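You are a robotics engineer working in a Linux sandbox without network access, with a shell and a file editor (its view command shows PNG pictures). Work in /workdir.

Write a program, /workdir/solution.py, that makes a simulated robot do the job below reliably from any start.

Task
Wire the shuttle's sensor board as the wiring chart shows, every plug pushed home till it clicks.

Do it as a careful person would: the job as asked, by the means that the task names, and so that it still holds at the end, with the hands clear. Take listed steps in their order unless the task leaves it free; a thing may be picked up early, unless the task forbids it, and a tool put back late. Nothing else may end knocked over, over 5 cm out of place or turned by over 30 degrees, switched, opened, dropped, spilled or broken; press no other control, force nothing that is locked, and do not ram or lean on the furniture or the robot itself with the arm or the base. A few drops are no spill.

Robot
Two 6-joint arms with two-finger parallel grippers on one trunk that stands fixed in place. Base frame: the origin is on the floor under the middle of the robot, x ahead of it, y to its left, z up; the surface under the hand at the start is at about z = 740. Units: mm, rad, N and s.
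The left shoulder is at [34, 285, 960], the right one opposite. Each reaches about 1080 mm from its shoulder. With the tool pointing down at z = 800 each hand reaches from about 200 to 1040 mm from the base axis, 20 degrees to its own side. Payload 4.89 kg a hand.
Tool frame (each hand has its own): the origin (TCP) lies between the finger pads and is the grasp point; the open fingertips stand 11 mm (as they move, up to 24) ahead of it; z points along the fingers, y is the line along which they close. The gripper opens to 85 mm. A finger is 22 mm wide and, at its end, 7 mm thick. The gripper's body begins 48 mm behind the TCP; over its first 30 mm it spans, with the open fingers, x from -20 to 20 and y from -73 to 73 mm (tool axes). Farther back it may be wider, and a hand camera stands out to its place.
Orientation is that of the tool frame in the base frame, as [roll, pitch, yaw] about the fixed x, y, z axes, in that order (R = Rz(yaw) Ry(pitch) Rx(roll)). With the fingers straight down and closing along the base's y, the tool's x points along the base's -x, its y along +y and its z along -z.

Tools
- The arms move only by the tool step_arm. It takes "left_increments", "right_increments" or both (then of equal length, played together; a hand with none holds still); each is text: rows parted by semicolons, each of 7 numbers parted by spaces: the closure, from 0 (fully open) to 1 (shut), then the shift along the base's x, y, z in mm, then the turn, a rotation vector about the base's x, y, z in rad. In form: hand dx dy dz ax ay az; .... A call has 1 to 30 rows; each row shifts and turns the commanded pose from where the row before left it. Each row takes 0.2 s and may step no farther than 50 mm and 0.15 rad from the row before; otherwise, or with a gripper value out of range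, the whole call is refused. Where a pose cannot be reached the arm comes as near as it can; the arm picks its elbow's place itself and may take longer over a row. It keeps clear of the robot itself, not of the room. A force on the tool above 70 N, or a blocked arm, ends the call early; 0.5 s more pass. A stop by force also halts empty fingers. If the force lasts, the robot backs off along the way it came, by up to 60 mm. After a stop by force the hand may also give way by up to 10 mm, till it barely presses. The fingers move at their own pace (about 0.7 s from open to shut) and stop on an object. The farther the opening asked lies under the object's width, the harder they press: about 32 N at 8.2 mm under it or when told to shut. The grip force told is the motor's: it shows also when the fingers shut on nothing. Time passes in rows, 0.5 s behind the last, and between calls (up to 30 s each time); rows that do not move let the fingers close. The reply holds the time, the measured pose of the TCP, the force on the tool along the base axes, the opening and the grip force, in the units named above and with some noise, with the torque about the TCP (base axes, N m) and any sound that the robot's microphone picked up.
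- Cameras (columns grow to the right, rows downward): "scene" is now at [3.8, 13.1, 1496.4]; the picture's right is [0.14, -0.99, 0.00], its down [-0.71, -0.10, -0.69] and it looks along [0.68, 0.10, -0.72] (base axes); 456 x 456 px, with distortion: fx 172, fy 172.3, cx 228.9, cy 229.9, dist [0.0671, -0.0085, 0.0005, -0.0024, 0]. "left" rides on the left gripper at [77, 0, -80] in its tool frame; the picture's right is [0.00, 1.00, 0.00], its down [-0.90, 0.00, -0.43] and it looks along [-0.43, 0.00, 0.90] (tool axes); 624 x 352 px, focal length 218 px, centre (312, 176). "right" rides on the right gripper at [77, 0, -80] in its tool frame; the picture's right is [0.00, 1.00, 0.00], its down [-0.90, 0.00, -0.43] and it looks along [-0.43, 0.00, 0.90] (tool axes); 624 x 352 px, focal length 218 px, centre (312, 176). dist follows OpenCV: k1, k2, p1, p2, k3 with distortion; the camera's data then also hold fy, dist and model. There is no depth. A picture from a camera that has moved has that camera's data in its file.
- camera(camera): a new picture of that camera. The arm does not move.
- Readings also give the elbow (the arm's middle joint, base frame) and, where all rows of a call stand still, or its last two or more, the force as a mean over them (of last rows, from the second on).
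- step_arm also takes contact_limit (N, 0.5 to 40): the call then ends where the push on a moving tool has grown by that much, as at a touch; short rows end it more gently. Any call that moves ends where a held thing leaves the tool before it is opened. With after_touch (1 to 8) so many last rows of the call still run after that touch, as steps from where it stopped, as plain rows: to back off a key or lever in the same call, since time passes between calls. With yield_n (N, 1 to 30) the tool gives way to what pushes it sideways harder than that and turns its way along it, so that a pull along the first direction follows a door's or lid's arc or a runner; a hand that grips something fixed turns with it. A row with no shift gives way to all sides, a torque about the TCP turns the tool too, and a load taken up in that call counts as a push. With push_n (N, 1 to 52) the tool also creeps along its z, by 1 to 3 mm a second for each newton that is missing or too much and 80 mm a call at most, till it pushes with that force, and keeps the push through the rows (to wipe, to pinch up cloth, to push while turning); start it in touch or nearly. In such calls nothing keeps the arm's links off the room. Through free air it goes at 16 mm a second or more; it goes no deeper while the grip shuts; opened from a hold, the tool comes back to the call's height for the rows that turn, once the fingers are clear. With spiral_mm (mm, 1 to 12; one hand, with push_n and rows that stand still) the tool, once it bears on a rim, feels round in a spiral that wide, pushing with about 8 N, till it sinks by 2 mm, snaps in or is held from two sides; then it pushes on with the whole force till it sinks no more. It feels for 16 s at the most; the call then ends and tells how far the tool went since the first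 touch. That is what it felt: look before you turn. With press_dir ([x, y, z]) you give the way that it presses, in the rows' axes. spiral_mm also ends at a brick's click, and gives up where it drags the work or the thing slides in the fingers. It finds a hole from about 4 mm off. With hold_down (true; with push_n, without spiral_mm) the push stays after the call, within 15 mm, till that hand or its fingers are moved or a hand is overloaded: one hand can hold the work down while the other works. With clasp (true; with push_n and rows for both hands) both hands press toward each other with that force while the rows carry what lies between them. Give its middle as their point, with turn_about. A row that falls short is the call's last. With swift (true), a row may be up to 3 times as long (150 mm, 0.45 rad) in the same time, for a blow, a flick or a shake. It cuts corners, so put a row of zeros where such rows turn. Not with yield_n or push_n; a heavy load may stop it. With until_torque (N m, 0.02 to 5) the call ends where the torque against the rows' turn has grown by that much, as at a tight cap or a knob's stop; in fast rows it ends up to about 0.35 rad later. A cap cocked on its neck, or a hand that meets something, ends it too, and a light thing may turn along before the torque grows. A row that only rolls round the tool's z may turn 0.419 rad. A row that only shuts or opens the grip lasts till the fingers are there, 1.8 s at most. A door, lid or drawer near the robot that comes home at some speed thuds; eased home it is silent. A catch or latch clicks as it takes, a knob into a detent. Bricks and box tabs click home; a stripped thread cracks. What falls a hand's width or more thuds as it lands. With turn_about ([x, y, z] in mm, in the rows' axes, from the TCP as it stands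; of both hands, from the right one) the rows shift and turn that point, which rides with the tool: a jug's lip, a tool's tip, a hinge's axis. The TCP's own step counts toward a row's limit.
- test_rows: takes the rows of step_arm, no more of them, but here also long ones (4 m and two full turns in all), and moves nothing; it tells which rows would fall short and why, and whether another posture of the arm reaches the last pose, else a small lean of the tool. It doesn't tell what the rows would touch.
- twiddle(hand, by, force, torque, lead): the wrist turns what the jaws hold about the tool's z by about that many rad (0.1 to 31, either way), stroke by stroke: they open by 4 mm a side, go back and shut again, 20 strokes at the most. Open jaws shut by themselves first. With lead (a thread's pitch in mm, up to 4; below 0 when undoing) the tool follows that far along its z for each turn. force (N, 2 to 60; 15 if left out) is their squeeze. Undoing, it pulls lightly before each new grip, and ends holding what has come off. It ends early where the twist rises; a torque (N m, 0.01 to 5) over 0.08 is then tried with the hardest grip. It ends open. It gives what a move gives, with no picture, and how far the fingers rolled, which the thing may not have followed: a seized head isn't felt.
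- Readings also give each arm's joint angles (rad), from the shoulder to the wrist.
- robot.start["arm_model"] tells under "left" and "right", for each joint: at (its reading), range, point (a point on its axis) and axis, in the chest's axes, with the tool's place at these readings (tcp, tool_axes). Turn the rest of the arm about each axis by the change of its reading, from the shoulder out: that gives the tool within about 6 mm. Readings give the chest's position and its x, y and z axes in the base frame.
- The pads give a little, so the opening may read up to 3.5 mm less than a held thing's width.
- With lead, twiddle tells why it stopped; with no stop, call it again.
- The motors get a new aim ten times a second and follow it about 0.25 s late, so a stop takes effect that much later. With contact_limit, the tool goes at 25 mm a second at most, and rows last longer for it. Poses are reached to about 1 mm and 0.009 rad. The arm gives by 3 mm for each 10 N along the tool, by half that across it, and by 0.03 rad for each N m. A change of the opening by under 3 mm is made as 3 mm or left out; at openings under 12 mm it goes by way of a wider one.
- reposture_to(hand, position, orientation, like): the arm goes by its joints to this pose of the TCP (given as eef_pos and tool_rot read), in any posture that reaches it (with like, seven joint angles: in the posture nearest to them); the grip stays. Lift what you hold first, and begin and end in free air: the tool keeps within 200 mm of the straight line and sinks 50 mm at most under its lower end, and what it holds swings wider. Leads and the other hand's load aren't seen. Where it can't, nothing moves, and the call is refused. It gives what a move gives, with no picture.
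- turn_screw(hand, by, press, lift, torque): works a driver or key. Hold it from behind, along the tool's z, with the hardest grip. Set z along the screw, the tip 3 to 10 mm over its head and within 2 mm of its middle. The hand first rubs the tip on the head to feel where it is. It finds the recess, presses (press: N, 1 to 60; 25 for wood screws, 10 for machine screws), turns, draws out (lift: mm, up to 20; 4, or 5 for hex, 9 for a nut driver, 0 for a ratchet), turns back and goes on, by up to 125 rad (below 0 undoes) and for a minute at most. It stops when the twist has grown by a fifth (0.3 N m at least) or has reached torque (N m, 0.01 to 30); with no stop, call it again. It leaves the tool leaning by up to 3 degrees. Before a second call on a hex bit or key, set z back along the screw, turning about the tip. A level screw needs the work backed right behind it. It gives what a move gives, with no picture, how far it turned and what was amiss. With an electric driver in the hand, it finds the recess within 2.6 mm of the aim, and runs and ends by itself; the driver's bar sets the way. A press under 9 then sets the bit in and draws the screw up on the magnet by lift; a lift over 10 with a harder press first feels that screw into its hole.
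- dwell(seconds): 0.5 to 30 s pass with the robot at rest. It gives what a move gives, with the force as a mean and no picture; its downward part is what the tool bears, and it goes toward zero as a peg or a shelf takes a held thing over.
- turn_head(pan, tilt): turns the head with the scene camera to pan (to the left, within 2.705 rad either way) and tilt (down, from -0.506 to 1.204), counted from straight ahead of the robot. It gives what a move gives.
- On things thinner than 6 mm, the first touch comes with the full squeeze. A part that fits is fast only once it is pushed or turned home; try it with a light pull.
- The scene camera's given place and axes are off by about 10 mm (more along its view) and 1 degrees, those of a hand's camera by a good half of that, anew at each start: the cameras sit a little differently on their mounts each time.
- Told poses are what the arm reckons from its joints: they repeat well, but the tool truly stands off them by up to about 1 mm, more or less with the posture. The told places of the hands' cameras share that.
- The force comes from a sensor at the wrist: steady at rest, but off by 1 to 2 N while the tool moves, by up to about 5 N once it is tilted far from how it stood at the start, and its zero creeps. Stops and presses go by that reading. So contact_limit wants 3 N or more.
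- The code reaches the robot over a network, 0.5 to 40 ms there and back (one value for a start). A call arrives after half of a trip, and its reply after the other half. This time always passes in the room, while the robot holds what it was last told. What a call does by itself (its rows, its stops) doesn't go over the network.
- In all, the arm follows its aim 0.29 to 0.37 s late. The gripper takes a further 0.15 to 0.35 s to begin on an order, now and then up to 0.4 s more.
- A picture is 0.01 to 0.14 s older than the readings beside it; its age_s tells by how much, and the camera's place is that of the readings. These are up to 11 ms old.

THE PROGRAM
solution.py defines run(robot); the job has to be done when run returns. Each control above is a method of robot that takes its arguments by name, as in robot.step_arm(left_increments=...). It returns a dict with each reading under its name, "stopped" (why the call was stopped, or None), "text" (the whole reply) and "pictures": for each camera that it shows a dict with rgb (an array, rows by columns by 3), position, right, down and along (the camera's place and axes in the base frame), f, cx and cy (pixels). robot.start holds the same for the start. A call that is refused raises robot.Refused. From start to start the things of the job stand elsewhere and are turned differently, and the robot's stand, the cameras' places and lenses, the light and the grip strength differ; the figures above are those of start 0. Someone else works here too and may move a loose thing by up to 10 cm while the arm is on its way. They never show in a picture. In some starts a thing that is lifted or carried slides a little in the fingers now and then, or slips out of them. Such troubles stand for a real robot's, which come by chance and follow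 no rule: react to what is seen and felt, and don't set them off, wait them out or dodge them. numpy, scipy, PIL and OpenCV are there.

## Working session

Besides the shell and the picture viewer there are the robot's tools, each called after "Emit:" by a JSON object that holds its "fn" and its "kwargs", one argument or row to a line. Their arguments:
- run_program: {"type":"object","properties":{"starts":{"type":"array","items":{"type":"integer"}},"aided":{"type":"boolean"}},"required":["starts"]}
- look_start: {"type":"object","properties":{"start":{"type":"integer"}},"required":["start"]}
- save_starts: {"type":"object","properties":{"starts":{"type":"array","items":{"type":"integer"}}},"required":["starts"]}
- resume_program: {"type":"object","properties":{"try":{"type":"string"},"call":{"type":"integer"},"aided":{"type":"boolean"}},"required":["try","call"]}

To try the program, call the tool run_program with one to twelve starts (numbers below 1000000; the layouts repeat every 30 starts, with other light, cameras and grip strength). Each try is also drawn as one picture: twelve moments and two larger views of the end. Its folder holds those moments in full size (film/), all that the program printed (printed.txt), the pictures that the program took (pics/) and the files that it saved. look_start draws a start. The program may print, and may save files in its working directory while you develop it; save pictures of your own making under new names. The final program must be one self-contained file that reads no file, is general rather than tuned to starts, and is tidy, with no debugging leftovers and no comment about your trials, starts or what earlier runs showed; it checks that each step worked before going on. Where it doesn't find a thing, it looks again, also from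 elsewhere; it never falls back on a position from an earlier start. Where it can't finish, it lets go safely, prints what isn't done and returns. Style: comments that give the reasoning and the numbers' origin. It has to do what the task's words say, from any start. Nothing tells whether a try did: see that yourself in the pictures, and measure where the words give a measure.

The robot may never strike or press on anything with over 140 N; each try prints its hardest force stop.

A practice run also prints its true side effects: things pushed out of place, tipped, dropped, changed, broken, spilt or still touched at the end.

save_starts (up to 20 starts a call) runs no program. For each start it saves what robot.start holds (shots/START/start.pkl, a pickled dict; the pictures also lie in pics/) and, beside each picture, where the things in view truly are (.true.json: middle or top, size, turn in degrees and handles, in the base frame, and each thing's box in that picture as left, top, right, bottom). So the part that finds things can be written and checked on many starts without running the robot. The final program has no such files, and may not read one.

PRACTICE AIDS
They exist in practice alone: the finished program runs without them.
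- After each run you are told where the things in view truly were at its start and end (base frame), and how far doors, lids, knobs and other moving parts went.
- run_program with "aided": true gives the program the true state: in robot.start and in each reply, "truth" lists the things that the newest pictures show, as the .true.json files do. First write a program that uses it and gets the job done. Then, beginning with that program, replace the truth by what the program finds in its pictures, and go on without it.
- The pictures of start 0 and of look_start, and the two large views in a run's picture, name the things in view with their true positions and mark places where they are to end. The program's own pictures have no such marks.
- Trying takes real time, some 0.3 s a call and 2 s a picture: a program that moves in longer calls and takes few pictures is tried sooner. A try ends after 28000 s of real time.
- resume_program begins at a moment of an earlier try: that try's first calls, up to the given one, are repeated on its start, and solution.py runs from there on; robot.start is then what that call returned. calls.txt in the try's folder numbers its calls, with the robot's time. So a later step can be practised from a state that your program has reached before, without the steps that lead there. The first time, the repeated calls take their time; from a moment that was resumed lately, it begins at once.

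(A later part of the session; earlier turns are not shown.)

```bash
cd /workdir; cat src/10_geom.py src/20_arm.py src/40_table.py
```

```text
import copy

import cv2
import numpy as np
from scipy import ndimage, optimize, sparse
from scipy.sparse import csgraph
from scipy.spatial.transform import Rotation

UP = np.array([0.0, 0.0, 1.0])
SIDE = {"left": 1, "right": -1}

# The robot, from its description.
TABLE_Z = 740.0
CAMERA_AT = np.array([77.0, 0.0, -80.0])    # in the tool frame
CAMERA_LEAN = 0.4448                        # from the tool's z towards its -x
FULL_OPENING = 85.0
PAD_HALF_WIDTH = 11.0
PAD_THICKNESS = 7.0


# ---------------------------------------------------------------- geometry

def turn(vector):
    return Rotation.from_rotvec(vector).as_matrix()


def heading(yaw):
    return np.array([np.cos(yaw), np.sin(yaw), 0.0])


def wrap(angle):
    return (angle + np.pi) % (2 * np.pi) - np.pi


FINGERS_DOWN = np.diag([-1.0, 1.0, -1.0])


def tool_axes(yaw, tilt, roll):
    """Fingers down, their tips swung by tilt towards yaw (away from the camera) and by roll to its left."""
    return Rotation.from_euler("ZYX", [yaw, -tilt, roll]).as_matrix() @ FINGERS_DOWN


def finger_reach(opening):
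    """How far the fingertips stand ahead of the TCP: 11 mm open, 24 shut, on a circle between."""
    return 24.3 - 13.3 * (max(opening - 12.0, 0.0) / 73.0) ** 2


class View:
    """A hand camera's picture, with the camera's place corrected for its mount."""

    def __init__(self, picture, opening, mount):
        self.rgb = np.ascontiguousarray(picture["rgb"])
        self.f = picture["f"]
        # The told centre counts from the picture's corner, arrays count from the first pixel's middle.
        self.centre = np.array([picture["cx"], picture["cy"]]) - 0.5
        self.told_origin = np.array(picture["position"], float)
        self.told_axes = Rotation.from_matrix(
            np.array([picture["right"], picture["down"], picture["along"]]).T).as_matrix()
        s, c = np.sin(CAMERA_LEAN), np.cos(CAMERA_LEAN)
        self.tool = self.told_axes @ np.array([[0, 1, 0], [-c, 0, -s], [-s, 0, c]])
        self.tcp = self.told_origin - self.tool @ CAMERA_AT
        self.opening = opening
        self.set_mount(mount)

    def set_mount(self, mount):
        """mount: the camera's true shift (mm) and turn (rad), in its own axes."""
        self.origin = self.told_origin + self.told_axes @ mount[:3]
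        self.axes = self.told_axes @ turn(mount[3:])

    def project(self, points):
        local = (np.asarray(points) - self.origin) @ self.axes
        return self.centre + self.f * local[..., :2] / np.maximum(local[..., 2:], 1.0)

    def rays(self, pixels):
        flat = (np.asarray(pixels, float) - self.centre) / self.f
        return flat @ self.axes[:, :2].T + self.axes[:, 2]

    def sample(self, points, image=None):
        """The picture (or an image of its size) at a grid of points in space."""
        at = self.project(points).astype(np.float32)
        if image is None:
            return cv2.remap(self.rgb, at, None, cv2.INTER_CUBIC, borderMode=cv2.BORDER_REPLICATE)
        return cv2.remap(image, at, None, cv2.INTER_NEAREST)

    def cover(self, mask, points, margin):
        """Clears the pixels of mask that the convex hull of points hides."""
        hull = cv2.convexHull(np.clip(self.project(points), -5000, 5000).astype(np.int32))
        cv2.fillConvexPoly(mask, hull, 0)
        cv2.polylines(mask, [hull], True, 0, 2 * margin)

    def unhidden(self, margin=4):
        """1 where the picture shows the room rather than the hand's own fingers."""
        mask = np.zeros(self.rgb.shape[:2], np.uint8)
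        mask[2:-2, 2:-2] = 1
        half, tip = self.opening / 2, finger_reach(self.opening)
        # Sections through a finger: (z, half its depth, inner y, outer y).
        sections = [(tip, 11, half, half + 8), (tip - 18, 11, half, half + 12),
                    (tip - 38, 13, half, half + 14), (tip - 50, 20, half - 3, half + 26),
                    (-62, 20, 0, 75)]
        for side in (1, -1):
            for pair in zip(sections, sections[1:]):
                corners = [[sx * x, side * y, z] for z, x, *ys in pair for y in ys for sx in (1, -1)]
                self.cover(mask, self.tcp + np.array(corners) @ self.tool.T, margin)
        return mask



# ---------------------------------------------------------------- the arms

TRAVEL_Z = 880.0            # the fingertips clear the sensors' tops, 100 mm over the table


def raised(pose):
    return np.r_[pose[:2], max(pose[2], TRAVEL_Z), pose[3:]]


def play(rows, **options):
    """Plays each arm's rows of shift and turn together; returns why they were stopped, or None."""
    texts = {f"{arm.name}_increments": ";".join(
        " ".join(f"{x:.5f}" for x in (1 - arm.opening / FULL_OPENING, *row)) for row in own)
        for arm, own in rows.items()}
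    reply = next(iter(rows)).robot.step_arm(**texts, **options)
    for arm in rows:
        arm.reply = reply
        arm.clicks += (reply.get("heard") or "").count("snap")
    return reply["stopped"]


def move(ways, stride=40.0, **options):
    """Takes each arm through its poses in rows of stride mm; returns why it was stopped, or None.

    The angles change as numbers, so the wrist never takes the way round through its stop.
    """
    steps, last = [], np.array([arm.aim for arm in ways])
    for poses in zip(*ways.values()):
        change = np.array(poses, float) - last
        # Rows turn at a pace that matches their stride, up to 0.12 rad (0.15 is allowed).
        count = int(np.ceil(max(np.linalg.norm(change[:, :3], axis=1).max() / stride,
                                np.linalg.norm(change[:, 3:], axis=1).max() / min(0.12, stride / 150), 1)))
        steps += [last + change * (i + 1) / count for i in range(count)]
        last = steps[-1]
    for first in range(0, len(steps), 30):
        rows = {arm: [arm.row_to(step[k]) for step in steps[first:first + 30]] for k, arm in enumerate(ways)}
        stopped = play(rows, **options)
        # A row that cannot be reached ends the call without a stop. A hard push gives 8 mm at most.
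        if stopped or any(np.linalg.norm(arm.aim[:3] - arm.position) > 12 for arm in ways):
            for arm in ways:
                arm.aim_as_measured()
            return stopped or "fell short"
    return None


def hop(goals):
    """Takes each arm to its pose by way of a height at which nothing stands; False if it didn't get there."""
    for _ in range(2):
        if not move({arm: [raised(arm.aim), raised(pose), pose] for arm, pose in goals.items()}):
            return True
        # Drawn up and in towards its shoulder, a hand has more room and more reach.
        for arm in goals:
            arm.shift(15 * UP - 40 * heading(np.arctan2(arm.aim[1] - arm.side * 420, arm.aim[0])))
    return False


class Arm:
    """One arm. Its aim is a pose of six numbers: the TCP's x, y, z, then yaw, tilt and roll."""

    def __init__(self, robot, name):
        self.robot, self.name, self.side = robot, name, SIDE[name]
        self.reply = robot.start
        self.opening = FULL_OPENING
        self.mount = np.zeros(6)
        self.clicks = 0
        self.aim = np.zeros(6)
        self.aim_as_measured()

    def read(self, what):
        return np.array(self.reply[f"{self.name}_{what}"], float)

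    @property
    def position(self):
        return self.read("eef_pos")

    @property
    def axes(self):
        return Rotation.from_euler("xyz", self.read("tool_rot")).as_matrix()

    @property
    def width(self):
        return float(self.read("width"))

    @property
    def force(self):
        return self.read("contact_force")

    def spare_reach(self, pose):
        """By how many mm the upper arm and forearm, 817 mm together, are longer than a pose needs.

        By the arm's model they swing in an upright plane through the shoulder. The wrist lies 242 mm
        behind the TCP, 134 mm inward of that plane and, square to the tool, 100 mm beyond the forearm.
        """
        along = tool_axes(*pose[3:])[:, 2]
        wrist = pose[:3] - 242 * along - [60, self.side * 420, 960]
        outward = heading(np.arctan2(wrist[1], wrist[0]) + self.side * np.arcsin(134 / np.hypot(*wrist[:2])))
        link = np.array([-along[2], along @ outward])
        return 817 - np.linalg.norm([wrist @ outward, wrist[2]] - 100 * link / np.linalg.norm(link))

    def reaches(self, pose):
        """The spare reach at a pose or on the way to it from above, whichever is less."""
        return min(self.spare_reach(pose), self.spare_reach(raised(pose)))

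    def aim_as_measured(self):
        yaw, pitch, roll = Rotation.from_matrix(self.axes @ FINGERS_DOWN).as_euler("ZYX")
        self.aim = np.r_[self.position, self.aim[3] + wrap(yaw - self.aim[3]), -pitch, roll]

    def row_to(self, pose):
        """The row from the aim to a pose, which becomes the aim."""
        twist = Rotation.from_matrix(tool_axes(*pose[3:]) @ tool_axes(*self.aim[3:]).T).as_rotvec()
        row, self.aim = np.r_[pose[:3] - self.aim[:3], twist], pose
        return row

    def wait(self, rows=1, **options):
        return play({self: np.zeros((rows, 6))}, **options)

    def move(self, *poses, **options):
        return move({self: poses}, **options)

    def shift(self, by, **options):
        return self.move(self.aim + np.r_[by, 0, 0, 0], **options)

    def trim(self):
        """Takes out what the arm stands off its aim in free air (a stop leaves up to 2 mm)."""
        for _ in range(2):
            error = self.aim[:3] - self.position
            twist = Rotation.from_matrix(tool_axes(*self.aim[3:]) @ self.axes.T).as_rotvec()
            if np.linalg.norm(error) > 14 or (np.linalg.norm(error) < 0.9 and np.linalg.norm(twist) < 0.012):
                return
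            play({self: [np.r_[error, twist]]})

    def look(self):
        # The picture may be 0.14 s older than the camera's told place, so let the arm come to rest.
        self.wait()
        return View(self.robot.camera(camera=self.name)["pictures"][self.name], self.width, self.mount)

    def rest(self):
        """Up and out to the side, clear of the other arm and of its camera's view."""
        home = np.array([560.0, self.side * 520.0, 1060.0, 0.0, 0.0, 0.0])
        if np.abs(self.aim - home).max() > 1:
            hop({self: home})


# ---------------------------------------------------------------- the leads on the table

# Hue (rad, red = 0) and depth of each lead's colour, measured relative to the grey table.
HUES = {"red": (0.03, 0.80), "yellow": (0.90, 1.10), "green": (2.24, 0.50), "blue": (-2.40, 0.65)}
COLOURS = (*HUES, "white")

# A plug, measured in close pictures, along its axis from the middle of its coloured body.
PLUG_RADIUS, CORD_RADIUS = 8.0, 2.25
PLUG_TIP, PLUG_COLLAR, PLUG_BODY, PLUG_TAIL = 35.0, 24.0, 12.0, -24.0
LEAD_LENGTH = 515.0         # between the two bodies, as a lead lies after a pull
PLATE_EDGE = 31.0           # u of the edge of the board's base plate
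PLATE_OVERHANG = 68.0       # of the plate beyond the outermost sockets
PLATE_HEIGHT = 8.0


def chroma(rgb):
    """Colour as a complex number: its angle is the hue, its size the distance from grey."""
    return rgb @ np.exp(2j * np.pi * np.arange(3) / 3)


def colour_shares(rgb):
    """For each coloured lead, how much (0 to 1) of each white-balanced pixel it fills.

    A hue between two leads' hues is shared between them, as where their cords cross.
    """
    tint = chroma(rgb)
    knots = [hue + edge for hue, _ in HUES.values() for edge in (-0.2, 0.2)]
    return {colour: np.clip(np.abs(tint) / depth, 0, 1)
            * np.interp(np.angle(tint), knots, np.repeat([other == colour for other in HUES], 2), period=2 * np.pi)
            for colour, (_, depth) in HUES.items()}


def plug_outline(a):
    """The radius of a plug and its cord at a mm along it."""
    return np.interp(a, [PLUG_TAIL, -PLUG_BODY - 1, -PLUG_BODY, PLUG_COLLAR, PLUG_COLLAR + 1, PLUG_TIP, PLUG_TIP + 1],
                     [CORD_RADIUS, 5.5, PLUG_RADIUS, PLUG_RADIUS, 4.0, 4.0, -2.0])


class Spot:
    """A place on the table (u, v) with a direction (yaw from the board's inward direction)."""

    def __init__(self, u, v, yaw, score=0.0):
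        self.u, self.v, self.yaw, self.score = u, v, wrap(yaw), score

    def at(self, along, across=0.0):
        """The (u, v) of points given along the direction and to the left of it."""
        s, c = np.sin(self.yaw), np.cos(self.yaw)
        return self.u - c * along + s * across, self.v + s * along + c * across

    def turned(self, by):
        return Spot(self.u, self.v, self.yaw + by)

    def distance(self, other):
        return np.hypot(self.u - other.u, self.v - other.v)


class Table:
    """The table from above at a cell a mm, pieced from views: where each colour lies, and the plugs."""

    U, V = np.mgrid[-130:340, -800:800].astype(float)

    def __init__(self, board, views, edges=None):
        """edges: the u of the table's front edge and the v of its right and left ends, once known."""
        self.plate = ((self.U < PLATE_EDGE + 4) & (self.V < board.sensors[0] + PLATE_OVERHANG)
                      & (self.V > board.sensors[-1] - PLATE_OVERHANG))
        ground = ~self.plate
        if edges is not None:
            ground &= (self.U < edges[0] + 5) & (self.V > edges[1]) & (self.V < edges[2])
        self.shares = {colour: np.zeros(self.U.shape, np.float32) for colour in COLOURS}
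        self.bare = np.zeros(self.U.shape, bool)
        # Seen from any side, a round plug is centred on where its axis lies.
        grid = board.point(self.U, self.V, TABLE_Z + PLUG_RADIUS)
        nearest = np.full(self.U.shape, np.inf)
        for view in views:
            # Beyond 55 degrees from the vertical a plug's outline is smeared too far.
            distance = np.linalg.norm(grid - view.origin, axis=2)
            seen = ((view.sample(grid, view.unhidden()) > 0)
                    & (distance < 1.75 * (view.origin[2] - TABLE_Z)))
            if (seen & ground).sum() < 1000:
                continue
            shares, bare = self.classify(view.sample(grid), seen & ground)
            better = seen & (distance < nearest)
            nearest[better], self.bare[better] = distance[better], bare[better]
            for colour in COLOURS:
                self.shares[colour][better] = (shares[colour] * ground)[better]
        self.seen = np.isfinite(nearest)
        self.plugs, self.cords = {}, {}
        for colour in COLOURS:
            self.plugs[colour] = self.find_plugs(colour)
            if colour != "white":
                # Their shining metal is not part of the white lead, which comes last.
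                self.shares["white"][self.outlines(self.plugs[colour], 4)] = 0
            # Specks and glints are smaller than 30 mm of cord.
            pieces, _ = ndimage.label(self.shares[colour] > 0.33)
            self.cords[colour] = (pieces > 0) & (np.bincount(pieces.ravel())[pieces] > 150)

    @staticmethod
    def classify(rgb, ground):
        """Each colour's share of each cell, and where the table's top is, in one view from above."""
        rgb = cv2.GaussianBlur(rgb.astype(np.float32), (0, 0), 0.8)
        # The floor is far darker than the table, which fills most of the rest.
        light = rgb[ground].mean(1)
        grey = np.median(rgb[ground][light > 0.65 * np.percentile(light, 85)], axis=0)
        rgb /= grey
        level, tinted = rgb.min(2), np.abs(chroma(rgb)) > 0.2
        plain = ground & (level > 0.5) & ~tinted
        # The hand shades the table unevenly, so white is judged against a median over 45 mm,
        # with the coloured leads and their shadows painted over.
        weight = ndimage.binary_erosion(plain, iterations=4).astype(np.float32)
        smooth = (cv2.blur(level * weight, (61, 61)) + 0.01) / (cv2.blur(weight, (61, 61)) + 0.01)
        background = cv2.medianBlur(np.clip(100 * np.where(weight > 0, level, smooth), 1, 255).astype(np.uint8), 45) / 100
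        # White is some 35 % brighter than the table, unless the picture's range ends before that.
        contrast = np.clip(255 / grey.max() - background, 0.12, 0.35 * background)
        shares = colour_shares(rgb)
        shares["white"] = np.clip(1.2 * (level - background) / contrast - 0.2, 0, 1)
        return shares, plain

    def read(self, layer, u, v):
        cells = np.broadcast_arrays(u - self.U[0, 0], v - self.V[0, 0])
        return ndimage.map_coordinates(layer, cells, output=np.float32, order=1, prefilter=False)

    def find_plugs(self, colour):
        """The best two matches of a plug's coloured outline, from left to right."""
        share = self.shares[colour]
        a, b = (x.ravel() for x in np.mgrid[-44:46:1.5, -13.5:14:1.5])
        outline = np.clip(0.5 + (plug_outline(a) - np.abs(b)) / 3, 0, 1)
        metal = np.clip(0.5 + (a - PLUG_BODY) / 3, 0, 1)
        # Metal has no colour, but it may shine as bright as white does.
        keep = (outline * metal < 0.1) | (colour != "white")
        a, b, pattern = a[keep], b[keep], (outline * (1 - metal))[keep]
        pattern = (pattern - pattern.mean()) / np.linalg.norm(pattern - pattern.mean())

        def mismatch(x):
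            values = self.read(share, *Spot(*x).at(a, b))
            return -(values @ pattern) / (np.linalg.norm(values - values.mean()) + 1.0)

        def refine(start):
            simplex = start + np.vstack([np.zeros(3), np.diag([2, 2, 0.1])])
            fit = optimize.minimize(mismatch, start, method="Nelder-Mead",
                                    options={"initial_simplex": simplex, "xatol": 0.02})
            return Spot(*fit.x, score=-fit.fun)

        def cord_behind(spot):
            """A shining pin looks much like a white tail, but only the tail has a cord behind it."""
            return self.read(share, *spot.at(*np.mgrid[-70:-44:2, -12:13])).max(1).mean()

        blobs, found = cv2.blur(share, (13, 13)), []
        for _ in range(5):
            cell = np.unravel_index(blobs.argmax(), blobs.shape)
            if blobs[cell] < 0.4:
                break
            blob = Spot(self.U[cell], self.V[cell], 0.0)
            blobs[np.hypot(self.U - blob.u, self.V - blob.v) < 22] = 0
            rough = min((np.r_[Spot(blob.u, blob.v, yaw).at(along), yaw]
                         for yaw in np.arange(-np.pi, np.pi, 0.2) for along in (-10, -3, 4)), key=mismatch)
            found.append(max((refine(rough), refine(rough + [0, 0, np.pi])),
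                             key=lambda spot: spot.score + 0.3 * cord_behind(spot)))
        plugs = []
        for spot in sorted(found, key=lambda spot: -spot.score):
            whole = self.read(self.seen, *spot.at(np.array([PLUG_TAIL, 0, PLUG_COLLAR]))).all()
            if spot.score > 0.75 and whole and all(spot.distance(plug) > 25 for plug in plugs):
                plugs.append(spot)
        return sorted(plugs[:2], key=lambda spot: -spot.v)

    def outlines(self, plugs, margin=0):
        """The cells that these plugs cover."""
        mask = np.zeros(self.U.shape, np.uint8)
        a = np.array([PLUG_TAIL, -PLUG_BODY, PLUG_COLLAR, PLUG_TIP + margin])
        b = np.array([CORD_RADIUS, PLUG_RADIUS, PLUG_RADIUS, 4.0]) + margin
        for plug in plugs:
            u, v = plug.at(np.r_[a, a[::-1]], np.r_[b, -b[::-1]])
            cv2.fillConvexPoly(mask, np.c_[v - self.V[0, 0], u - self.U[0, 0]].round().astype(np.int32), 1)
        return mask > 0

    def other_plugs(self, plug):
        return self.outlines([other for plugs in self.plugs.values() for other in plugs if other is not plug])

    def other_cords(self, colour):
        return np.any([self.cords[other] for other in COLOURS if other != colour], axis=0)

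    def touches(self, layer, spot, back, ahead, half_width):
        """Whether more than a few stray cells of layer lie in a rectangle round the spot."""
        return self.read(layer, *spot.at(*np.mgrid[-back:ahead + 1, -half_width:half_width + 1])).sum() > 6

    def cord_spots(self, colour):
        """Spots along the middle of a lead's cord, about 5 mm apart; each may point either way."""
        share = cv2.GaussianBlur(self.shares[colour], (0, 0), 2.0)
        slope = cv2.Sobel(share, -1, 0, 1) + 1j * cv2.Sobel(share, -1, 1, 0)
        # A cord's two edges slope opposite ways, so they add up when their angle is doubled.
        across = ndimage.gaussian_filter(slope ** 2, 5)
        straight = np.abs(across) > 0.8 * ndimage.gaussian_filter(np.abs(slope) ** 2, 5)
        middle = (share > 0.25) & (share > 0.93 * ndimage.maximum_filter(share, 5))
        cells = np.argwhere(middle & straight & self.cords[colour] & ~self.outlines(self.plugs[colour], 14))
        _, picks = np.unique(cells // 6, axis=0, return_index=True)
        return [Spot(self.U[i, j], self.V[i, j], np.pi / 2 - np.angle(across[i, j]) / 2) for i, j in cells[picks]]

    def free_end(self, colour, start):
        """The end of a lead away from a spot on it: its plug, or where its cord is last seen."""
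        if plugs := [plug for plug in self.plugs[colour] if plug.distance(start) > 30]:
            return plugs[0]
        u, v = self.U[self.cords[colour]], self.V[self.cords[colour]]
        far = np.hypot(u - start.u, v - start.v).argmax()
        return Spot(u[far], v[far], np.arctan2(v[far] - start.v, start.u - u[far]))

    def ends(self, colour):
        """A lead's two ends from left to right."""
        first = self.free_end(colour, Spot(0.0, self.V.min(), 0.0))
        ends = first, self.free_end(colour, first)
        if not first.score:
            ends = self.free_end(colour, ends[1]), ends[1]
        return sorted(ends, key=lambda end: -end.v)

    def trace(self, colour):
        """The u and v along a lead, left end first, 2 mm apart: the cheapest way over its colour."""
        cost = 1 / (0.03 + cv2.blur(self.shares[colour], (3, 3))[::2, ::2] ** 2)
        index = np.arange(cost.size).reshape(cost.shape)
        here, graph = index[:-1, 1:-1].ravel(), 0
        for down, right in ((0, 1), (1, -1), (1, 0), (1, 1)):
            there = here + down * cost.shape[1] + right
            price = (cost.flat[here] + cost.flat[there]) * np.hypot(down, right)
            graph = graph + sparse.csr_array((price, (here, there)), shape=(cost.size, cost.size))
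        first, last = (np.hypot(self.U - end.u, self.V - end.v)[::2, ::2].argmin() for end in self.ends(colour))
        _, previous = csgraph.dijkstra(graph, directed=False, indices=last, return_predecessors=True)
        way = [first]
        while way[-1] != last:
            way.append(previous[way[-1]])
        u, v = (ndimage.gaussian_filter1d(grid[::2, ::2].flat[way], 2, mode="nearest") for grid in (self.U, self.V))
        length = np.r_[0, np.cumsum(np.hypot(np.diff(u), np.diff(v)))]
        return np.array([np.interp(np.arange(0, length[-1] + 1, 2), length, x) for x in (u, v)])

    def covered(self, colour, other, way):
        """On how many points of a lead's way the other colour shows instead of its own."""
        return np.clip(self.read(self.shares[other] * self.cords[other], *way)
                       - self.read(self.shares[colour], *way), 0, 1).sum()

    def edges(self):
        """The u of the table's front edge and the v of its right and left ends."""
        rows = self.bare[:, np.abs(self.V[0]) < 400].mean(1) > 0.3
        columns = self.bare[(self.U[:, 0] > 80) & (self.U[:, 0] < 240)].mean(0) > 0.4
        runs, _ = ndimage.label(ndimage.binary_closing(columns, iterations=25))
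        along = self.V[0, runs == np.bincount(runs[columns]).argmax()]
        return self.U[rows, 0].max(), along.min(), along.max()
```

```bash
cd /workdir; cat src/30_board.py src/50_chart.py; cat maps.py track.py t2.py
```

```text
# ---------------------------------------------------------------- the board

# The board, measured in close pictures. Its sockets stand in one level row on upright faces.
SOCKET_HEIGHT = 52.0                # over the table
SOCKET_RADII = (4.5, 7.2, 10.0)     # the hole and the two edges of the ring round it
PORT_PITCH = 40.0
PORTS = 5


class Board:
    """The board's frame: u runs out from the sockets' faces, v along them to the left from the middle port."""

    def __init__(self, x, y, z, yaw):
        self.origin, self.yaw = np.array([x, y, z]), yaw
        self.inward, self.left = heading(yaw), heading(yaw + np.pi / 2)
        self.ports = PORT_PITCH * (PORTS // 2 - np.arange(PORTS))   # v of ports 1 to 5
        self.sensors = []                                           # v of the sensors' sockets

    def point(self, u, v, z):
        u, v, z = (np.asarray(a, float)[..., None] for a in (u, v, z))
        return self.origin - u * self.inward + v * self.left + (z - self.origin[2]) * UP

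    def socket(self, v):
        return self.origin + v * self.left

    def place(self, point):
        offset = point - self.origin
        return np.array([-offset @ self.inward, offset @ self.left])

    def pose(self, u, v, z, yaw=0.0, tilt=0.0):
        return np.r_[self.point(u, v, z), self.yaw + yaw, tilt, 0.0]

    def face(self, v, half_width, half_height, scale, rise=0.0):
        """A grid of points on the faces' plane, as seen from the front, with scale points a mm."""
        across = np.arange(-half_width * scale, half_width * scale + 1) / scale
        down = np.arange(-half_height * scale, half_height * scale + 1) / scale
        return self.point(0.0, v - across[None, :], self.origin[2] + rise - down[:, None])


def ring_score(rgb, scale):
    """How well the edges round each pixel run along a socket's circles, from -1 to 1.

    The faces are white, grey or black and the ring mirrors the room, so only the edges'
    direction counts, not their sign, and their strength only by its root.
    """
    grey = cv2.GaussianBlur(rgb.astype(np.float32).mean(2), (0, 0), max(0.4 * scale, 0.7))
    slope = cv2.Sobel(grey, -1, 1, 0) + 1j * cv2.Sobel(grey, -1, 0, 1)
    strength = np.sqrt(np.abs(slope) * scale + 1e-6)
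    edges = (slope / (np.abs(slope) + 1e-6)) ** 2 * strength
    y, x = np.mgrid[-12 * scale:12 * scale + 1, -12 * scale:12 * scale + 1] / scale
    radius = np.hypot(x, y) + 1e-6
    weight = sum(np.exp(-2 * (radius - r) ** 2) / r for r in SOCKET_RADII)
    weight /= weight.sum()
    kernel = weight * ((x + 1j * y) / radius) ** 2
    agreement = cv2.filter2D(edges.real, -1, kernel.real) + cv2.filter2D(edges.imag, -1, kernel.imag)
    return agreement / (cv2.filter2D(strength, -1, weight) + 1.0)


def row_score(view, board, half_width, leeway):
    """The ring score along the row of sockets, one value a mm from left to right; NaN where unseen."""
    grid = board.face(0.0, half_width, 12 + leeway, 1)
    score = ring_score(view.sample(grid), 1)[12:-12].max(0)
    seen = ndimage.minimum_filter1d(view.sample(grid, view.unhidden(10)).min(0), 25)
    return np.where(seen > 0, score, np.nan)


def find_controller(view):
    """The board's rough frame from five rings at the ports' pitch, and its score."""
    xs, half = np.arange(700.0, 1050.0, 3.0), 500
    z = TABLE_Z + SOCKET_HEIGHT
    scores = np.nan_to_num([row_score(view, Board(x, 0, z, 0), half, 1) for x in xs])
    scores = ndimage.maximum_filter(scores, (1, 3))
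    best, found = 0.0, None
    for yaw in np.arange(-0.32, 0.33, 0.04):
        along = PORT_PITCH * (np.arange(PORTS) - PORTS // 2)
        ports = [ndimage.shift(scores, (v * np.sin(yaw) / 3, v * np.cos(yaw)), order=1) for v in along]
        # The weakest port counts by half, or a row that is one port off would do nearly as well.
        total = (np.mean(ports, 0) + np.min(ports, 0)) / 2
        i, j = np.unravel_index(total.argmax(), total.shape)
        if total[i, j] > best:
            best, found = total[i, j], Board(xs[i], half - j, z, yaw)
    return found, best


def sight_socket(view, board, v, leeway):
    """The pixel of the socket within leeway mm of its expected place, or None."""
    grid = board.face(v, 12 + leeway, 12 + leeway, 3)
    towards = board.socket(v) - view.origin
    distance = np.linalg.norm(towards)
    # The ring must be in view, and at least 9 pixels across in its narrowest direction.
    pixels = 2 * SOCKET_RADII[-1] * view.f / distance * (towards @ board.inward) / distance
    inner = slice(3 * leeway, -3 * leeway)
    if pixels < 9 or not view.sample(grid, view.unhidden(10))[inner, inner].all():
        return None
    score = ring_score(view.sample(grid), 3)[36:-36, 36:-36]
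    i, j = np.unravel_index(score.argmax(), score.shape)
    if score[i, j] < 0.5 or min(i, j) == 0 or max(i, j) == len(score) - 1:
        return None
    down, across = (k + (a - c) / (2 * (a - 2 * b + c)) for k, (a, b, c) in
                    ((i, score[i - 1:i + 2, j]), (j, score[i, j - 1:j + 2])))
    return view.project(board.socket(v + leeway - across / 3) + (leeway - down / 3) * UP)


def adjust(board, views, arms, leeway):
    """Fits the board, its sensors' places and both cameras' mounts to the sockets in views.

    Returns the new board and, for each socket, how many sightings agree with it to a pixel or two.
    """
    rows = np.r_[board.ports, board.sensors]
    sightings = [(view, k, pixel) for _, view in views for k, v in enumerate(rows)
                 if (pixel := sight_socket(view, board, v, leeway)) is not None]

    def apply(x):
        fitted = Board(*x[:4])
        fitted.sensors = list(x[16:])
        for arm, mount in zip(arms, x[4:16].reshape(2, 6)):
            arm.mount = mount
        for arm, view in views:
            view.set_mount(arm.mount)
        return fitted

    def errors(x):
        fitted = apply(x)
        rows = np.r_[fitted.ports, fitted.sensors]
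        # A sighting is good to half a pixel; a mount is known to about 6 mm and 0.01 rad beforehand.
        return np.concatenate([view.project(fitted.socket(rows[k])) - pixel for view, k, pixel in sightings]
                              + [0.5 * x[4:16] / np.tile([6, 6, 6, 0.01, 0.01, 0.01], 2)])

    start = np.r_[board.origin, board.yaw, arms[0].mount, arms[1].mount, board.sensors]
    fit = optimize.least_squares(errors, start, loss="soft_l1", f_scale=0.7, x_scale="jac")
    good = np.linalg.norm(errors(fit.x)[:-12].reshape(-1, 2), axis=1) < 2.0
    counts = np.bincount([k for (_, k, _), ok in zip(sightings, good) if ok], minlength=len(rows))
    return apply(fit.x), counts


def find_sensors(board, views):
    """The v of the five best rings in the row beside the controller, from left to right."""
    half = 520
    scores = np.array([row_score(view, board, half, 3) for _, view in views])
    seen = np.isfinite(scores).sum(0)
    # Half a view's worth of doubt keeps a chance match in one picture from winning.
    score = np.nansum(ndimage.maximum_filter1d(np.nan_to_num(scores), 5), 0) / (seen + 0.5)
    vs = half - np.arange(len(score))
    score[np.abs(vs) < board.ports[0] + PORT_PITCH] = 0
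    found = []
    for _ in range(PORTS):
        found.append(float(vs[score.argmax()]))
        score[np.abs(vs - found[-1]) < PORT_PITCH] = 0
    return sorted(found, reverse=True)


class Unfinished(Exception):
    """The job cannot go on."""


def sensor_views(arms, board, u):
    """An arm and its close view for each sensor, with the socket and label between the open fingers."""
    views = []
    for arm, other in (arms[::-1], arms):
        other.rest()
        for v in (v for v in reversed(board.sensors) if v * arm.side > 0):
            hop({arm: board.pose(u, v, 855, 0, 0.8)})
            views.insert(0, (arm, arm.look()))
    return views


def survey_board(arms):
    """Finds the sockets and calibrates the hand cameras on them; the board and its sensors' views."""
    board = None
    for y, z in ((60, 940), (-60, 940), (200, 980), (-200, 980)):
        arm, other = arms if y > 0 else arms[::-1]
        other.rest()
        arm.move([690, y, z, 0, 0.7, 0])
        board, score = find_controller(arm.look())
        if score > 0.5:
            break
    else:
        raise Unfinished("the controller's ports were not found")
    views = []
    for extra in (0.0, 30.0):
        for arm, other in (arms, arms[::-1]):
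            other.rest()
            # Views from the front show the sockets best; those turned far to either side, as
            # in picking plugs, tell the camera's mount from the board's place.
            s = arm.side
            for u, v, z, yaw, tilt in ((120, 20, 880, 0, 0.8), (130, 90, 860, -1.2, 0.15),
                                       (80, 170, 900, 0, 0.1), (130, 140, 860, 1.2, 0.15),
                                       (120, 220, 880, 0, 0.8), (120, 360, 880, 0, 0.6)):
                arm.move(board.pose(u + extra, s * (v + extra), z, s * yaw, tilt))
                views.append((arm, arm.look()))
        board.sensors = []
        board, _ = adjust(board, views, arms, 14)
        board, _ = adjust(board, views, arms, 5)
        board.sensors = find_sensors(board, views)
        views += sensor_views(arms, board, 55 + extra)
        for leeway in (7, 3):
            board, counts = adjust(board, views, arms, leeway)
        if counts.min() >= 2:
            return board, views[-PORTS:]
    raise Unfinished("not all sockets were found")



# ---------------------------------------------------------------- the chart

# The chart, measured from several sides: a row for each port, from the top down. A row shows
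# a lead as a bar of its colour, and right of the bar the name on its sensor's label.
BAR_LENGTH, ROW_PITCH, NAME_LENGTH = 189.0, 36.5, 172.0


def ink(rgb, stroke):
    """How dark the print is against its paper, from 0 to 1, for strokes up to so many pixels wide."""
    grey = rgb.astype(np.float32).mean(2)
    return 1 - (grey + 1) / (ndimage.grey_closing(grey, stroke + 1) + 1)


def find_bars(view):
    """The pixels of the left and right end of each coloured bar. The hand's camera is upside down."""
    rgb = cv2.GaussianBlur(view.rgb.astype(np.float32), (0, 0), 0.6)
    # Nothing behind the board is brighter than the paper, and the table is three quarters as bright.
    rgb /= np.median(rgb[rgb.min(2) >= np.percentile(rgb.min(2), 95)], axis=0)
    bars = {}
    for colour, share in colour_shares(rgb / 0.75).items():
        pieces, _ = ndimage.label(share > 0.35)
        sizes = np.bincount(pieces.ravel())
        for piece in (pieces == k for k in 1 + np.argsort(-sizes[1:])[:6] if sizes[k] > 100):
            pixels = np.argwhere(piece)[:, ::-1]
            spreads, axes = np.linalg.eigh(np.cov(pixels.T))
            rim = ndimage.binary_dilation(piece, iterations=3) & ~piece
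            # A bar is some 22 times as long as it is thick, and has paper round it.
            if 12 ** 2 < spreads[1] / (spreads[0] + 0.01) < 40 ** 2 and np.median(rgb[rim].min(1)) > 0.55:
                axis, middle = -np.sign(axes[0, 1]) * axes[:, 1], pixels.mean(0)
                bars[colour] = middle + np.outer(np.percentile((pixels - middle) @ axis, [0.5, 99.5]), axis)
                break
    return bars


def chart_rows(view):
    """Yields each order of the colours that the bars allow, with the rows' names at 2 pixels a mm.

    The white bar doesn't show on the paper: it is in whichever row the other four leave out.
    """
    bars = find_bars(view)
    if len(bars) < len(HUES):
        return
    ordered = sorted(bars, key=lambda colour: -bars[colour][0, 1])
    seen = np.concatenate([bars[colour] for colour in ordered])
    for white in range(PORTS):
        colours = ordered[:white] + ["white"] + ordered[white:]
        drawn = np.array([[x, ROW_PITCH * colours.index(colour)] for colour in ordered for x in (-BAR_LENGTH, 0)])
        to_picture, _ = cv2.findHomography(drawn, seen)
        if to_picture is not None and np.abs(cv2.perspectiveTransform(drawn[None], to_picture) - seen).max() < 2.5:
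            down, across = np.mgrid[-17:9:0.5, 4:NAME_LENGTH:0.5].astype(np.float32)
            yield colours, [cv2.remap(view.rgb, cv2.perspectiveTransform(np.dstack([across, down + ROW_PITCH * row]), to_picture),
                                      None, cv2.INTER_CUBIC) for row in range(PORTS)]


def inked_stretch(profile, gap):
    """The start and end of the longest stretch of a profile that has ink but for gaps this wide."""
    inked = np.flatnonzero(profile >= 0.45 * np.percentile(profile, 85))
    stretch = max(np.split(inked, 1 + np.flatnonzero(np.diff(inked) > gap + 1)), key=len)
    return stretch[0], stretch[-1] + 1


def word_match(word, height, label):
    """The best correlation of a word's ink, its letters so many pixels high, with a label's ink."""
    best = 0.0
    # The labels' letters are 6 to 10 mm high, and each line is centred over the socket to 3 mm.
    for size in np.arange(12, 20) / height:
        for stretch in np.arange(0.85, 1.16, 0.05):
            small = cv2.resize(word, None, fx=size * stretch, fy=size, interpolation=cv2.INTER_AREA)
            if (side := (label.shape[1] - small.shape[1]) // 2 - 6) > 0:
                best = max(best, cv2.matchTemplate(label[:, side:-side], small, cv2.TM_CCOEFF_NORMED).max())
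    return best


def likeness(name, labels):
    """How like each label a name in the chart is, from 0 to 1; a label may break it into two lines."""
    dark = ink(name, 14)
    top, bottom = inked_stretch(dark.mean(1), 0)
    height, margin = bottom - top, (bottom - top) // 5
    columns = ndimage.gaussian_filter1d(dark[top:bottom].mean(0), height / 6)
    first, last = inked_stretch(dark[top:bottom].max(0), 0.65 * height)
    if height < 10 or last - first < 4 * height:
        return np.zeros(len(labels))
    # The gap between two words is the faintest place in the line.
    gap = first + 2 * height - margin + columns[first + 2 * height - margin:last - height].argmin()
    band = np.pad(dark, margin)[top:bottom + 2 * margin]
    whole, *halves = (band[:, a:b] for a, b in ((first, last + 2 * margin), (first, gap + 2 * margin),
                                                (gap + margin, last + 2 * margin)))
    return np.array([max(word_match(whole, height, label), np.mean([word_match(half, height, label) for half in halves]))
                     for label in labels])


def match_chart(view, labels):
    """Each port's colour and the number of its sensor, or None if the view leaves a doubt."""
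    # The right label scores 0.7 to 0.9; one that shares a word, or other print, some 0.2 less.
    reading, weakest = None, 0.68
    for colours, names in chart_rows(view):
        scores = np.array([likeness(name, labels) for name in names])
        second, best = np.sort(scores)[:, -2:].T
        dbg('chart', colours, scores.argmax(1), best, best - second)
        if len(set(scores.argmax(1))) == PORTS and best.min() > weakest and (best - second).min() > 0.1:
            reading, weakest = list(zip(colours, scores.argmax(1))), best.min()
    return reading


def read_chart(arms, board, views):
    """Reads the chart by comparing the print of its names with that of the labels in the sensors' views."""
    # From this high the controller hides none of the rows, and the fingers stay above them.
    for u, v, z, tilt in ((-10, 40, 1000, 0.95), (20, 120, 1020, 0.9), (-30, -40, 1020, 0.8), (0, 200, 1000, 1.0)):
        views = views or sensor_views(arms, board, 55 + u / 2)
        labels = [ink(view.sample(board.face(sensor, 38, 22, 2, rise=34)), 8)
                  for sensor, (_, view) in zip(board.sensors, views)]
        for arm, other in (arms, arms[::-1]):
            other.rest()
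            hop({arm: board.pose(u, v, z, 0, tilt)})
            if rows := match_chart(arm.look(), labels):
                return [(colour, port, board.sensors[k]) for port, (colour, k) in zip(board.ports, rows)]
        views = None
    raise Unfinished("the wiring chart could not be read")
import sys,glob,cv2,numpy as np
d=sys.argv[1];d=d if '/' in d else sorted(glob.glob(f'runs/*_start{d}'))[-1]
fs=sorted(glob.glob(d+'/m*.jpg'),key=lambda f:int(f.split('/m')[-1][:-4]))
if len(sys.argv)>2: fs=[fs[int(i)] for a in sys.argv[2:] for i in (range(*map(int,a.split(':'))) if ':' in a else [a]) if int(i)<len(fs)]
ims=[cv2.resize(cv2.imread(f),None,fx=.64,fy=.64,interpolation=cv2.INTER_AREA) for f in fs]
while len(ims)%2: ims.append(ims[0]*0)
cv2.imwrite('view/a.png',np.vstack([np.hstack(ims[i:i+2]) for i in range(0,len(ims),2)]))
import sys
from dev import *
d=rundir(sys.argv[1]) if '/' not in sys.argv[1] else sys.argv[1];b=loadb(d);cols=sys.argv[2].split(',')
for n in range(*map(int,sys.argv[3].split(':'))):
    q=pickle.load(open(f'{d}/v{n:03d}.pkl','rb'))
    o=[(t['name'].split()[0][0],*b.place(np.array(t['centre'])).round(0).astype(int).tolist(),int(t['centre'][2]),int(t.get('yaw',t.get('turn',0)) or 0)) for t in q['truth'] or [] if 'plug' in t['name'] and t['name'].split()[0] in cols]
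    print(n,q['t'],o)
import sys,time
import dev
from dev import *
import core
core.dbg=lambda *a:print('  ',*a);core.dbg_table=lambda t:None
Spot.__repr__=lambda s:f'({s.u:.0f},{s.v:.0f},{s.yaw:.2f})'
Hold.__repr__=lambda s:f'{"plug" if s.on_plug else "cord"}{s.spot}/d{s.depth:.1f}r{s.lean:.2f}'
class Done(Exception):pass
for st in sys.argv[1:]:
    d=rundir(st,'011');b=loadb(d);n=int([l for l in open(d+'/log.txt') if ' map 0 ' in l][0].split()[1][1:]);views=[loadv(d,i) for i in range(n-3,n+1)]
    class R: start=pickle.load(open('shots/0/start.pkl','rb'))
    J=Wiring(R);J.board=b;J.leads=[Lead(c,p,b.sensors[k]) for p,(c,k) in zip(b.ports,[("yellow", 1), ("green", 2), ("blue", 0), ("red", 4), ("white", 3)])]
    t=time.time();J.edges=Table(b,views).edges();T=Table(b,views,J.edges);J.whole_table=lambda:T
    print(st,J.edges,time.time()-t)
    def take(plans,firm=False): print('   TAKE',[(a.name,l.colour,h) for a,(l,h) in plans.items()]);return {a:h for a,(l,h) in plans.items()}
    def carry(h,g,l): print('   CARRY',list(g.values()),l,[J.lean_needed(x,[a]) for a,x in g.items()]);raise Done
    def sweep(s): print('   SWEEP',s);raise Done
    J.take,J.carry,J.sweep=take,carry,sweep;J.arm_for=lambda *p:J.arms[0]
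    try:J.lay_out()
    except Done:print('   t',time.time()-t)
```

```bash
cd /workdir; ls runs | tail -30; python3 - <<'E'
import cv2,numpy as np,glob
a=cv2.imread(sorted(glob.glob('runs/020_start198'))[-1]+'/m00.jpg');b=cv2.imread('runs/020_start322/m00.jpg')
cv2.imwrite('view/a.png',np.vstack([a,b]))
E
grep '^#' runs/020_start322/log.txt | head -60 | cut -c1-260
```

```text
015_start8
015_start9
016_start22
017_start22
018_start22
019_start105
019_start136
019_start167
019_start198
019_start229
019_start260
019_start291
019_start322
019_start43
019_start74
020_start105
020_start115
020_start136
020_start146
020_start167
020_start198
020_start260
020_start291
020_start322
020_start43
020_start74
020_start83
021_start198
022_start198
023_start198
# v18 chart ['white', 'yellow', 'green', 'blue', 'red'] [1 1 2 0 4] [0.587 0.909 0.884 0.905 0.908] [0.004 0.216 0.32  0.228 0.226]
# v18 chart ['yellow', 'green', 'blue', 'red', 'white'] [1 2 0 4 3] [0.909 0.884 0.905 0.908 0.889] [0.216 0.32  0.228 0.226 0.377]
# v22 map 0 {'r': [(220,320,1.61), (191,-193,-1.50)], 'y': [(81,135,1.58), (58,-377,-1.49)], 'g': [(133,294,1.55), (126,-216,-1.64)], 'b': [(255,106,1.69), (187,-403,-1.42)], 'w': [(136,-382,-1.55)]}
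# v22 lanes {'yellow': [(185,575,1.57), (185,60,-1.57)], 'blue': [(95,535,1.57), (95,20,-1.57)], 'green': [(206,-60,1.57), (206,-575,-1.57)], 'white': [(150,-60,1.57), (150,-575,-1.57)], 'red': [(95,-135,1.57), (95,-650,-1.57)]}
# v22 covers {'wy': 2.8, 'wg': 5.6} movers {'white': 0}
# v23 take white cord(62,48,0.88)/d0.6r0.10 -> None
# v24 take white plug(136,-382,-1.55)/d7.0r0.00 -> plug(137,-386,-1.56)/d7.0r0.00
# v28 map 1 {'r': [(220,319,1.62), (191,-193,-1.50)], 'y': [(81,135,1.58), (59,-377,-1.50)], 'g': [(133,295,1.56), (125,-216,-1.65)], 'b': [(255,106,1.69), (187,-402,-1.42)], 'w': [(136,-381,-1.54)]}
# v28 covers {'wy': 2.5, 'wg': 6.0} movers {'white': None}
# v28 loosen white (35,91,1.36)
# v28 sweep (36,88,0.00)
# v32 map 2 {'r': [(220,319,1.61), (191,-193,-1.50)], 'y': [(81,135,1.58), (59,-377,-1.50)], 'g': [(133,294,1.56), (126,-216,-1.64)], 'b': [(255,106,1.69), (187,-403,-1.42)], 'w': [(136,-382,-1.54)]}
# v32 covers {'wy': 2.9, 'wg': 5.1} movers {'white': None}
# v32 loosen white (35,91,1.36)
# v32 sweep (44,47,0.00)
# v36 map 3 {'r': [(220,320,1.61), (191,-193,-1.50)], 'y': [(86,135,1.55), (60,-377,-1.52)], 'g': [(70,293,1.56), (75,-216,-1.40)], 'b': [(255,106,1.69), (187,-403,-1.42)], 'w': [(60,115,1.11), (136,-390,-1.59)]}
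# v36 covers {'wy': 4.1, 'wg': 7.0} movers {'white': None}
# v36 loosen white (60,115,1.11)
# v36 sweep (61,112,0.00)
# v40 map 4 {'r': [(220,319,1.61), (190,-193,-1.50)], 'y': [(105,134,1.69), (58,-377,-1.52)], 'g': [(75,290,1.27), (75,-216,-1.41)], 'b': [(255,106,1.70), (187,-403,-1.42)], 'w': [(86,117,1.35), (88,-395,-1.49)]}
# v40 covers {'wy': 4.8, 'wg': 18.6} movers {'white': 10}
# v41 take white cord(109,-50,1.52)/d1.6r0.00 -> cord(108,-34,1.49)/d1.6r0.00
# v42 take white plug(88,-395,-1.49)/d2.7r0.00 -> plug(90,-399,-1.53)/d2.7r0.00
# v43 take white cord(108,-34,1.49)/d1.6r0.00 -> cord(108,-36,1.51)/d1.6r0.00
# v44 take white plug(90,-399,-1.53)/d2.7r0.00 -> plug(89,-399,-1.51)/d2.7r0.00
# v44 carried [(150,-223,1.57), (150,-575,-1.57)] None [3.1, 15.5]
# v48 map 5 {'r': [(222,320,1.63), (202,-193,-1.45)], 'y': [(109,133,1.66), (59,-377,-1.51)], 'g': [(103,48,0.87), (147,-272,1.69)], 'b': [(217,109,1.54), (186,-403,-1.42)], 'w': [(153,-161,-2.24), (170,-581,-1.65)]}
# v48 covers {'gy': 11.3, 'gb': 3.7, 'gr': 2.3} movers {'green': 15}
# v49 take green plug(103,48,0.87)/d2.7r0.00 -> plug(102,52,0.90)/d2.7r0.00
# v50 take green plug(147,-272,1.69)/d7.0r0.00 -> plug(148,-267,1.72)/d7.0r0.00
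# v50 carried [(153,543,1.57), (153,28,-1.57)] None [15.5, 16.0]
# v54 map 6 {'r': [(222,320,1.62), (199,-194,-1.49)], 'y': [(110,132,1.64), (59,-377,-1.52)], 'g': [(126,533,1.46), (131,43,-0.60)], 'b': [(217,109,1.55), (186,-403,-1.42)], 'w': [(152,-161,-2.24), (170,-582,-1.65)]}
# v54 covers {} movers {'yellow': 16, 'white': -30}
# v55 take white plug(152,-161,-2.24)/d7.0r0.00 -> plug(155,-161,-2.22)/d7.0r0.00
# v56 take white plug(170,-582,-1.65)/d7.0r0.00 -> plug(171,-582,-1.67)/d7.0r0.00
# v56 carried [(150,-60,1.57), (150,-575,-1.57)] stopped in row 26 (right hand): the force on the tool changed by as much as was asked; the commanded pose now lies on the row's line, as far along as the tool got [16.0, 15.5]
# v60 map 7 {'r': [(222,318,1.60), (196,-195,-1.56)], 'y': [(112,131,1.60), (59,-377,-1.51)], 'g': [(126,533,1.47), (133,47,-0.56)], 'b': [(218,110,1.55), (187,-403,-1.42)], 'w': [(124,-275,-2.01), (149,-590,-1.86)]}
# v60 covers {} movers {'yellow': 15, 'white': -30}
# v61 take white plug(124,-275,-2.01)/d7.0r0.00 -> plug(97,-277,-1.65)/d5.2r0.10
# v62 take white plug(149,-590,-1.86)/d7.0r0.00 -> plug(141,-587,-2.00)/d7.0r0.00
# v63 take white plug(97,-277,-1.65)/d5.2r0.10 -> plug(119,-268,-2.17)/d7.0r0.00
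# v64 take white plug(141,-587,-2.00)/d7.0r0.00 -> plug(143,-589,-1.91)/d7.0r0.00
# v65 take white plug(119,-268,-2.17)/d7.0r0.00 -> plug(112,-272,-2.05)/d5.2r0.10
# v66 take white plug(143,-589,-1.91)/d7.0r0.00 -> plug(145,-589,-1.90)/d7.0r0.00
# v66 touched stopped in row 6 (left hand): the force  [array([-0.35 ,  0.271,  2.838]), array([-0.32 ,  0.199,  0.04 ])]
# v66 GRIP FAILED stopped [21.2, 24.4]
# v67 take white plug(112,-272,-2.05)/d5.2r0.10 -> cord(110,-272,-2.13)/d0.6r0.10
# v68 take white plug(145,-589,-1.90)/d7.0r0.00 -> plug(143,-590,-1.98)/d7.0r0.00
# v68 GRIP FAILED  [15.1, 15.5]
# v69 take white cord(110,-272,-2.13)/d0.6r0.10 -> None
# v73 map 8 {'r': [(222,319,1.60), (196,-196,-1.55)], 'y': [(112,131,1.65), (57,-377,-1.66)], 'g': [(126,534,1.47), (129,52,-0.44)], 'b': [(218,109,1.55), (187,-403,-1.42)], 'w': [(109,-269,-2.14), (143,-589,-1.94)]}
# v73 covers {'wy': 4.3} movers {'white': None}
# v73 loosen white (109,-269,-2.14)
# v73 sweep (60,-193,0.00)
# v77 map 9 {'r': [(222,318,1.60), (196,-196,-1.55)], 'y': [(112,131,1.65), (57,-376,-1.66)], 'g': [(126,533,1.47), (129,52,-0.44)], 'b': [(218,110,1.55), (186,-403,-1.42)], 'w': [(111,-270,-2.21), (143,-589,-1.95)]}
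# v77 covers {} movers {'yellow': None, 'white': None}
# v77 loosen yellow (57,-376,-1.66)
# v77 sweep (57,-373,0.00)
# v81 map 10 {'r': [(223,318,1.60), (196,-195,-1.56)], 'y': [(110,129,1.72), (43,-381,-1.40)], 'g': [(126,533,1.47), (129,52,-0.44)], 'b': [(218,110,1.55), (187,-403,-1.42)], 'w': [(103,-183,2.08), (134,-601,-1.81)]}
# v81 covers {'wy': 7.9} movers {'white': -30}
```

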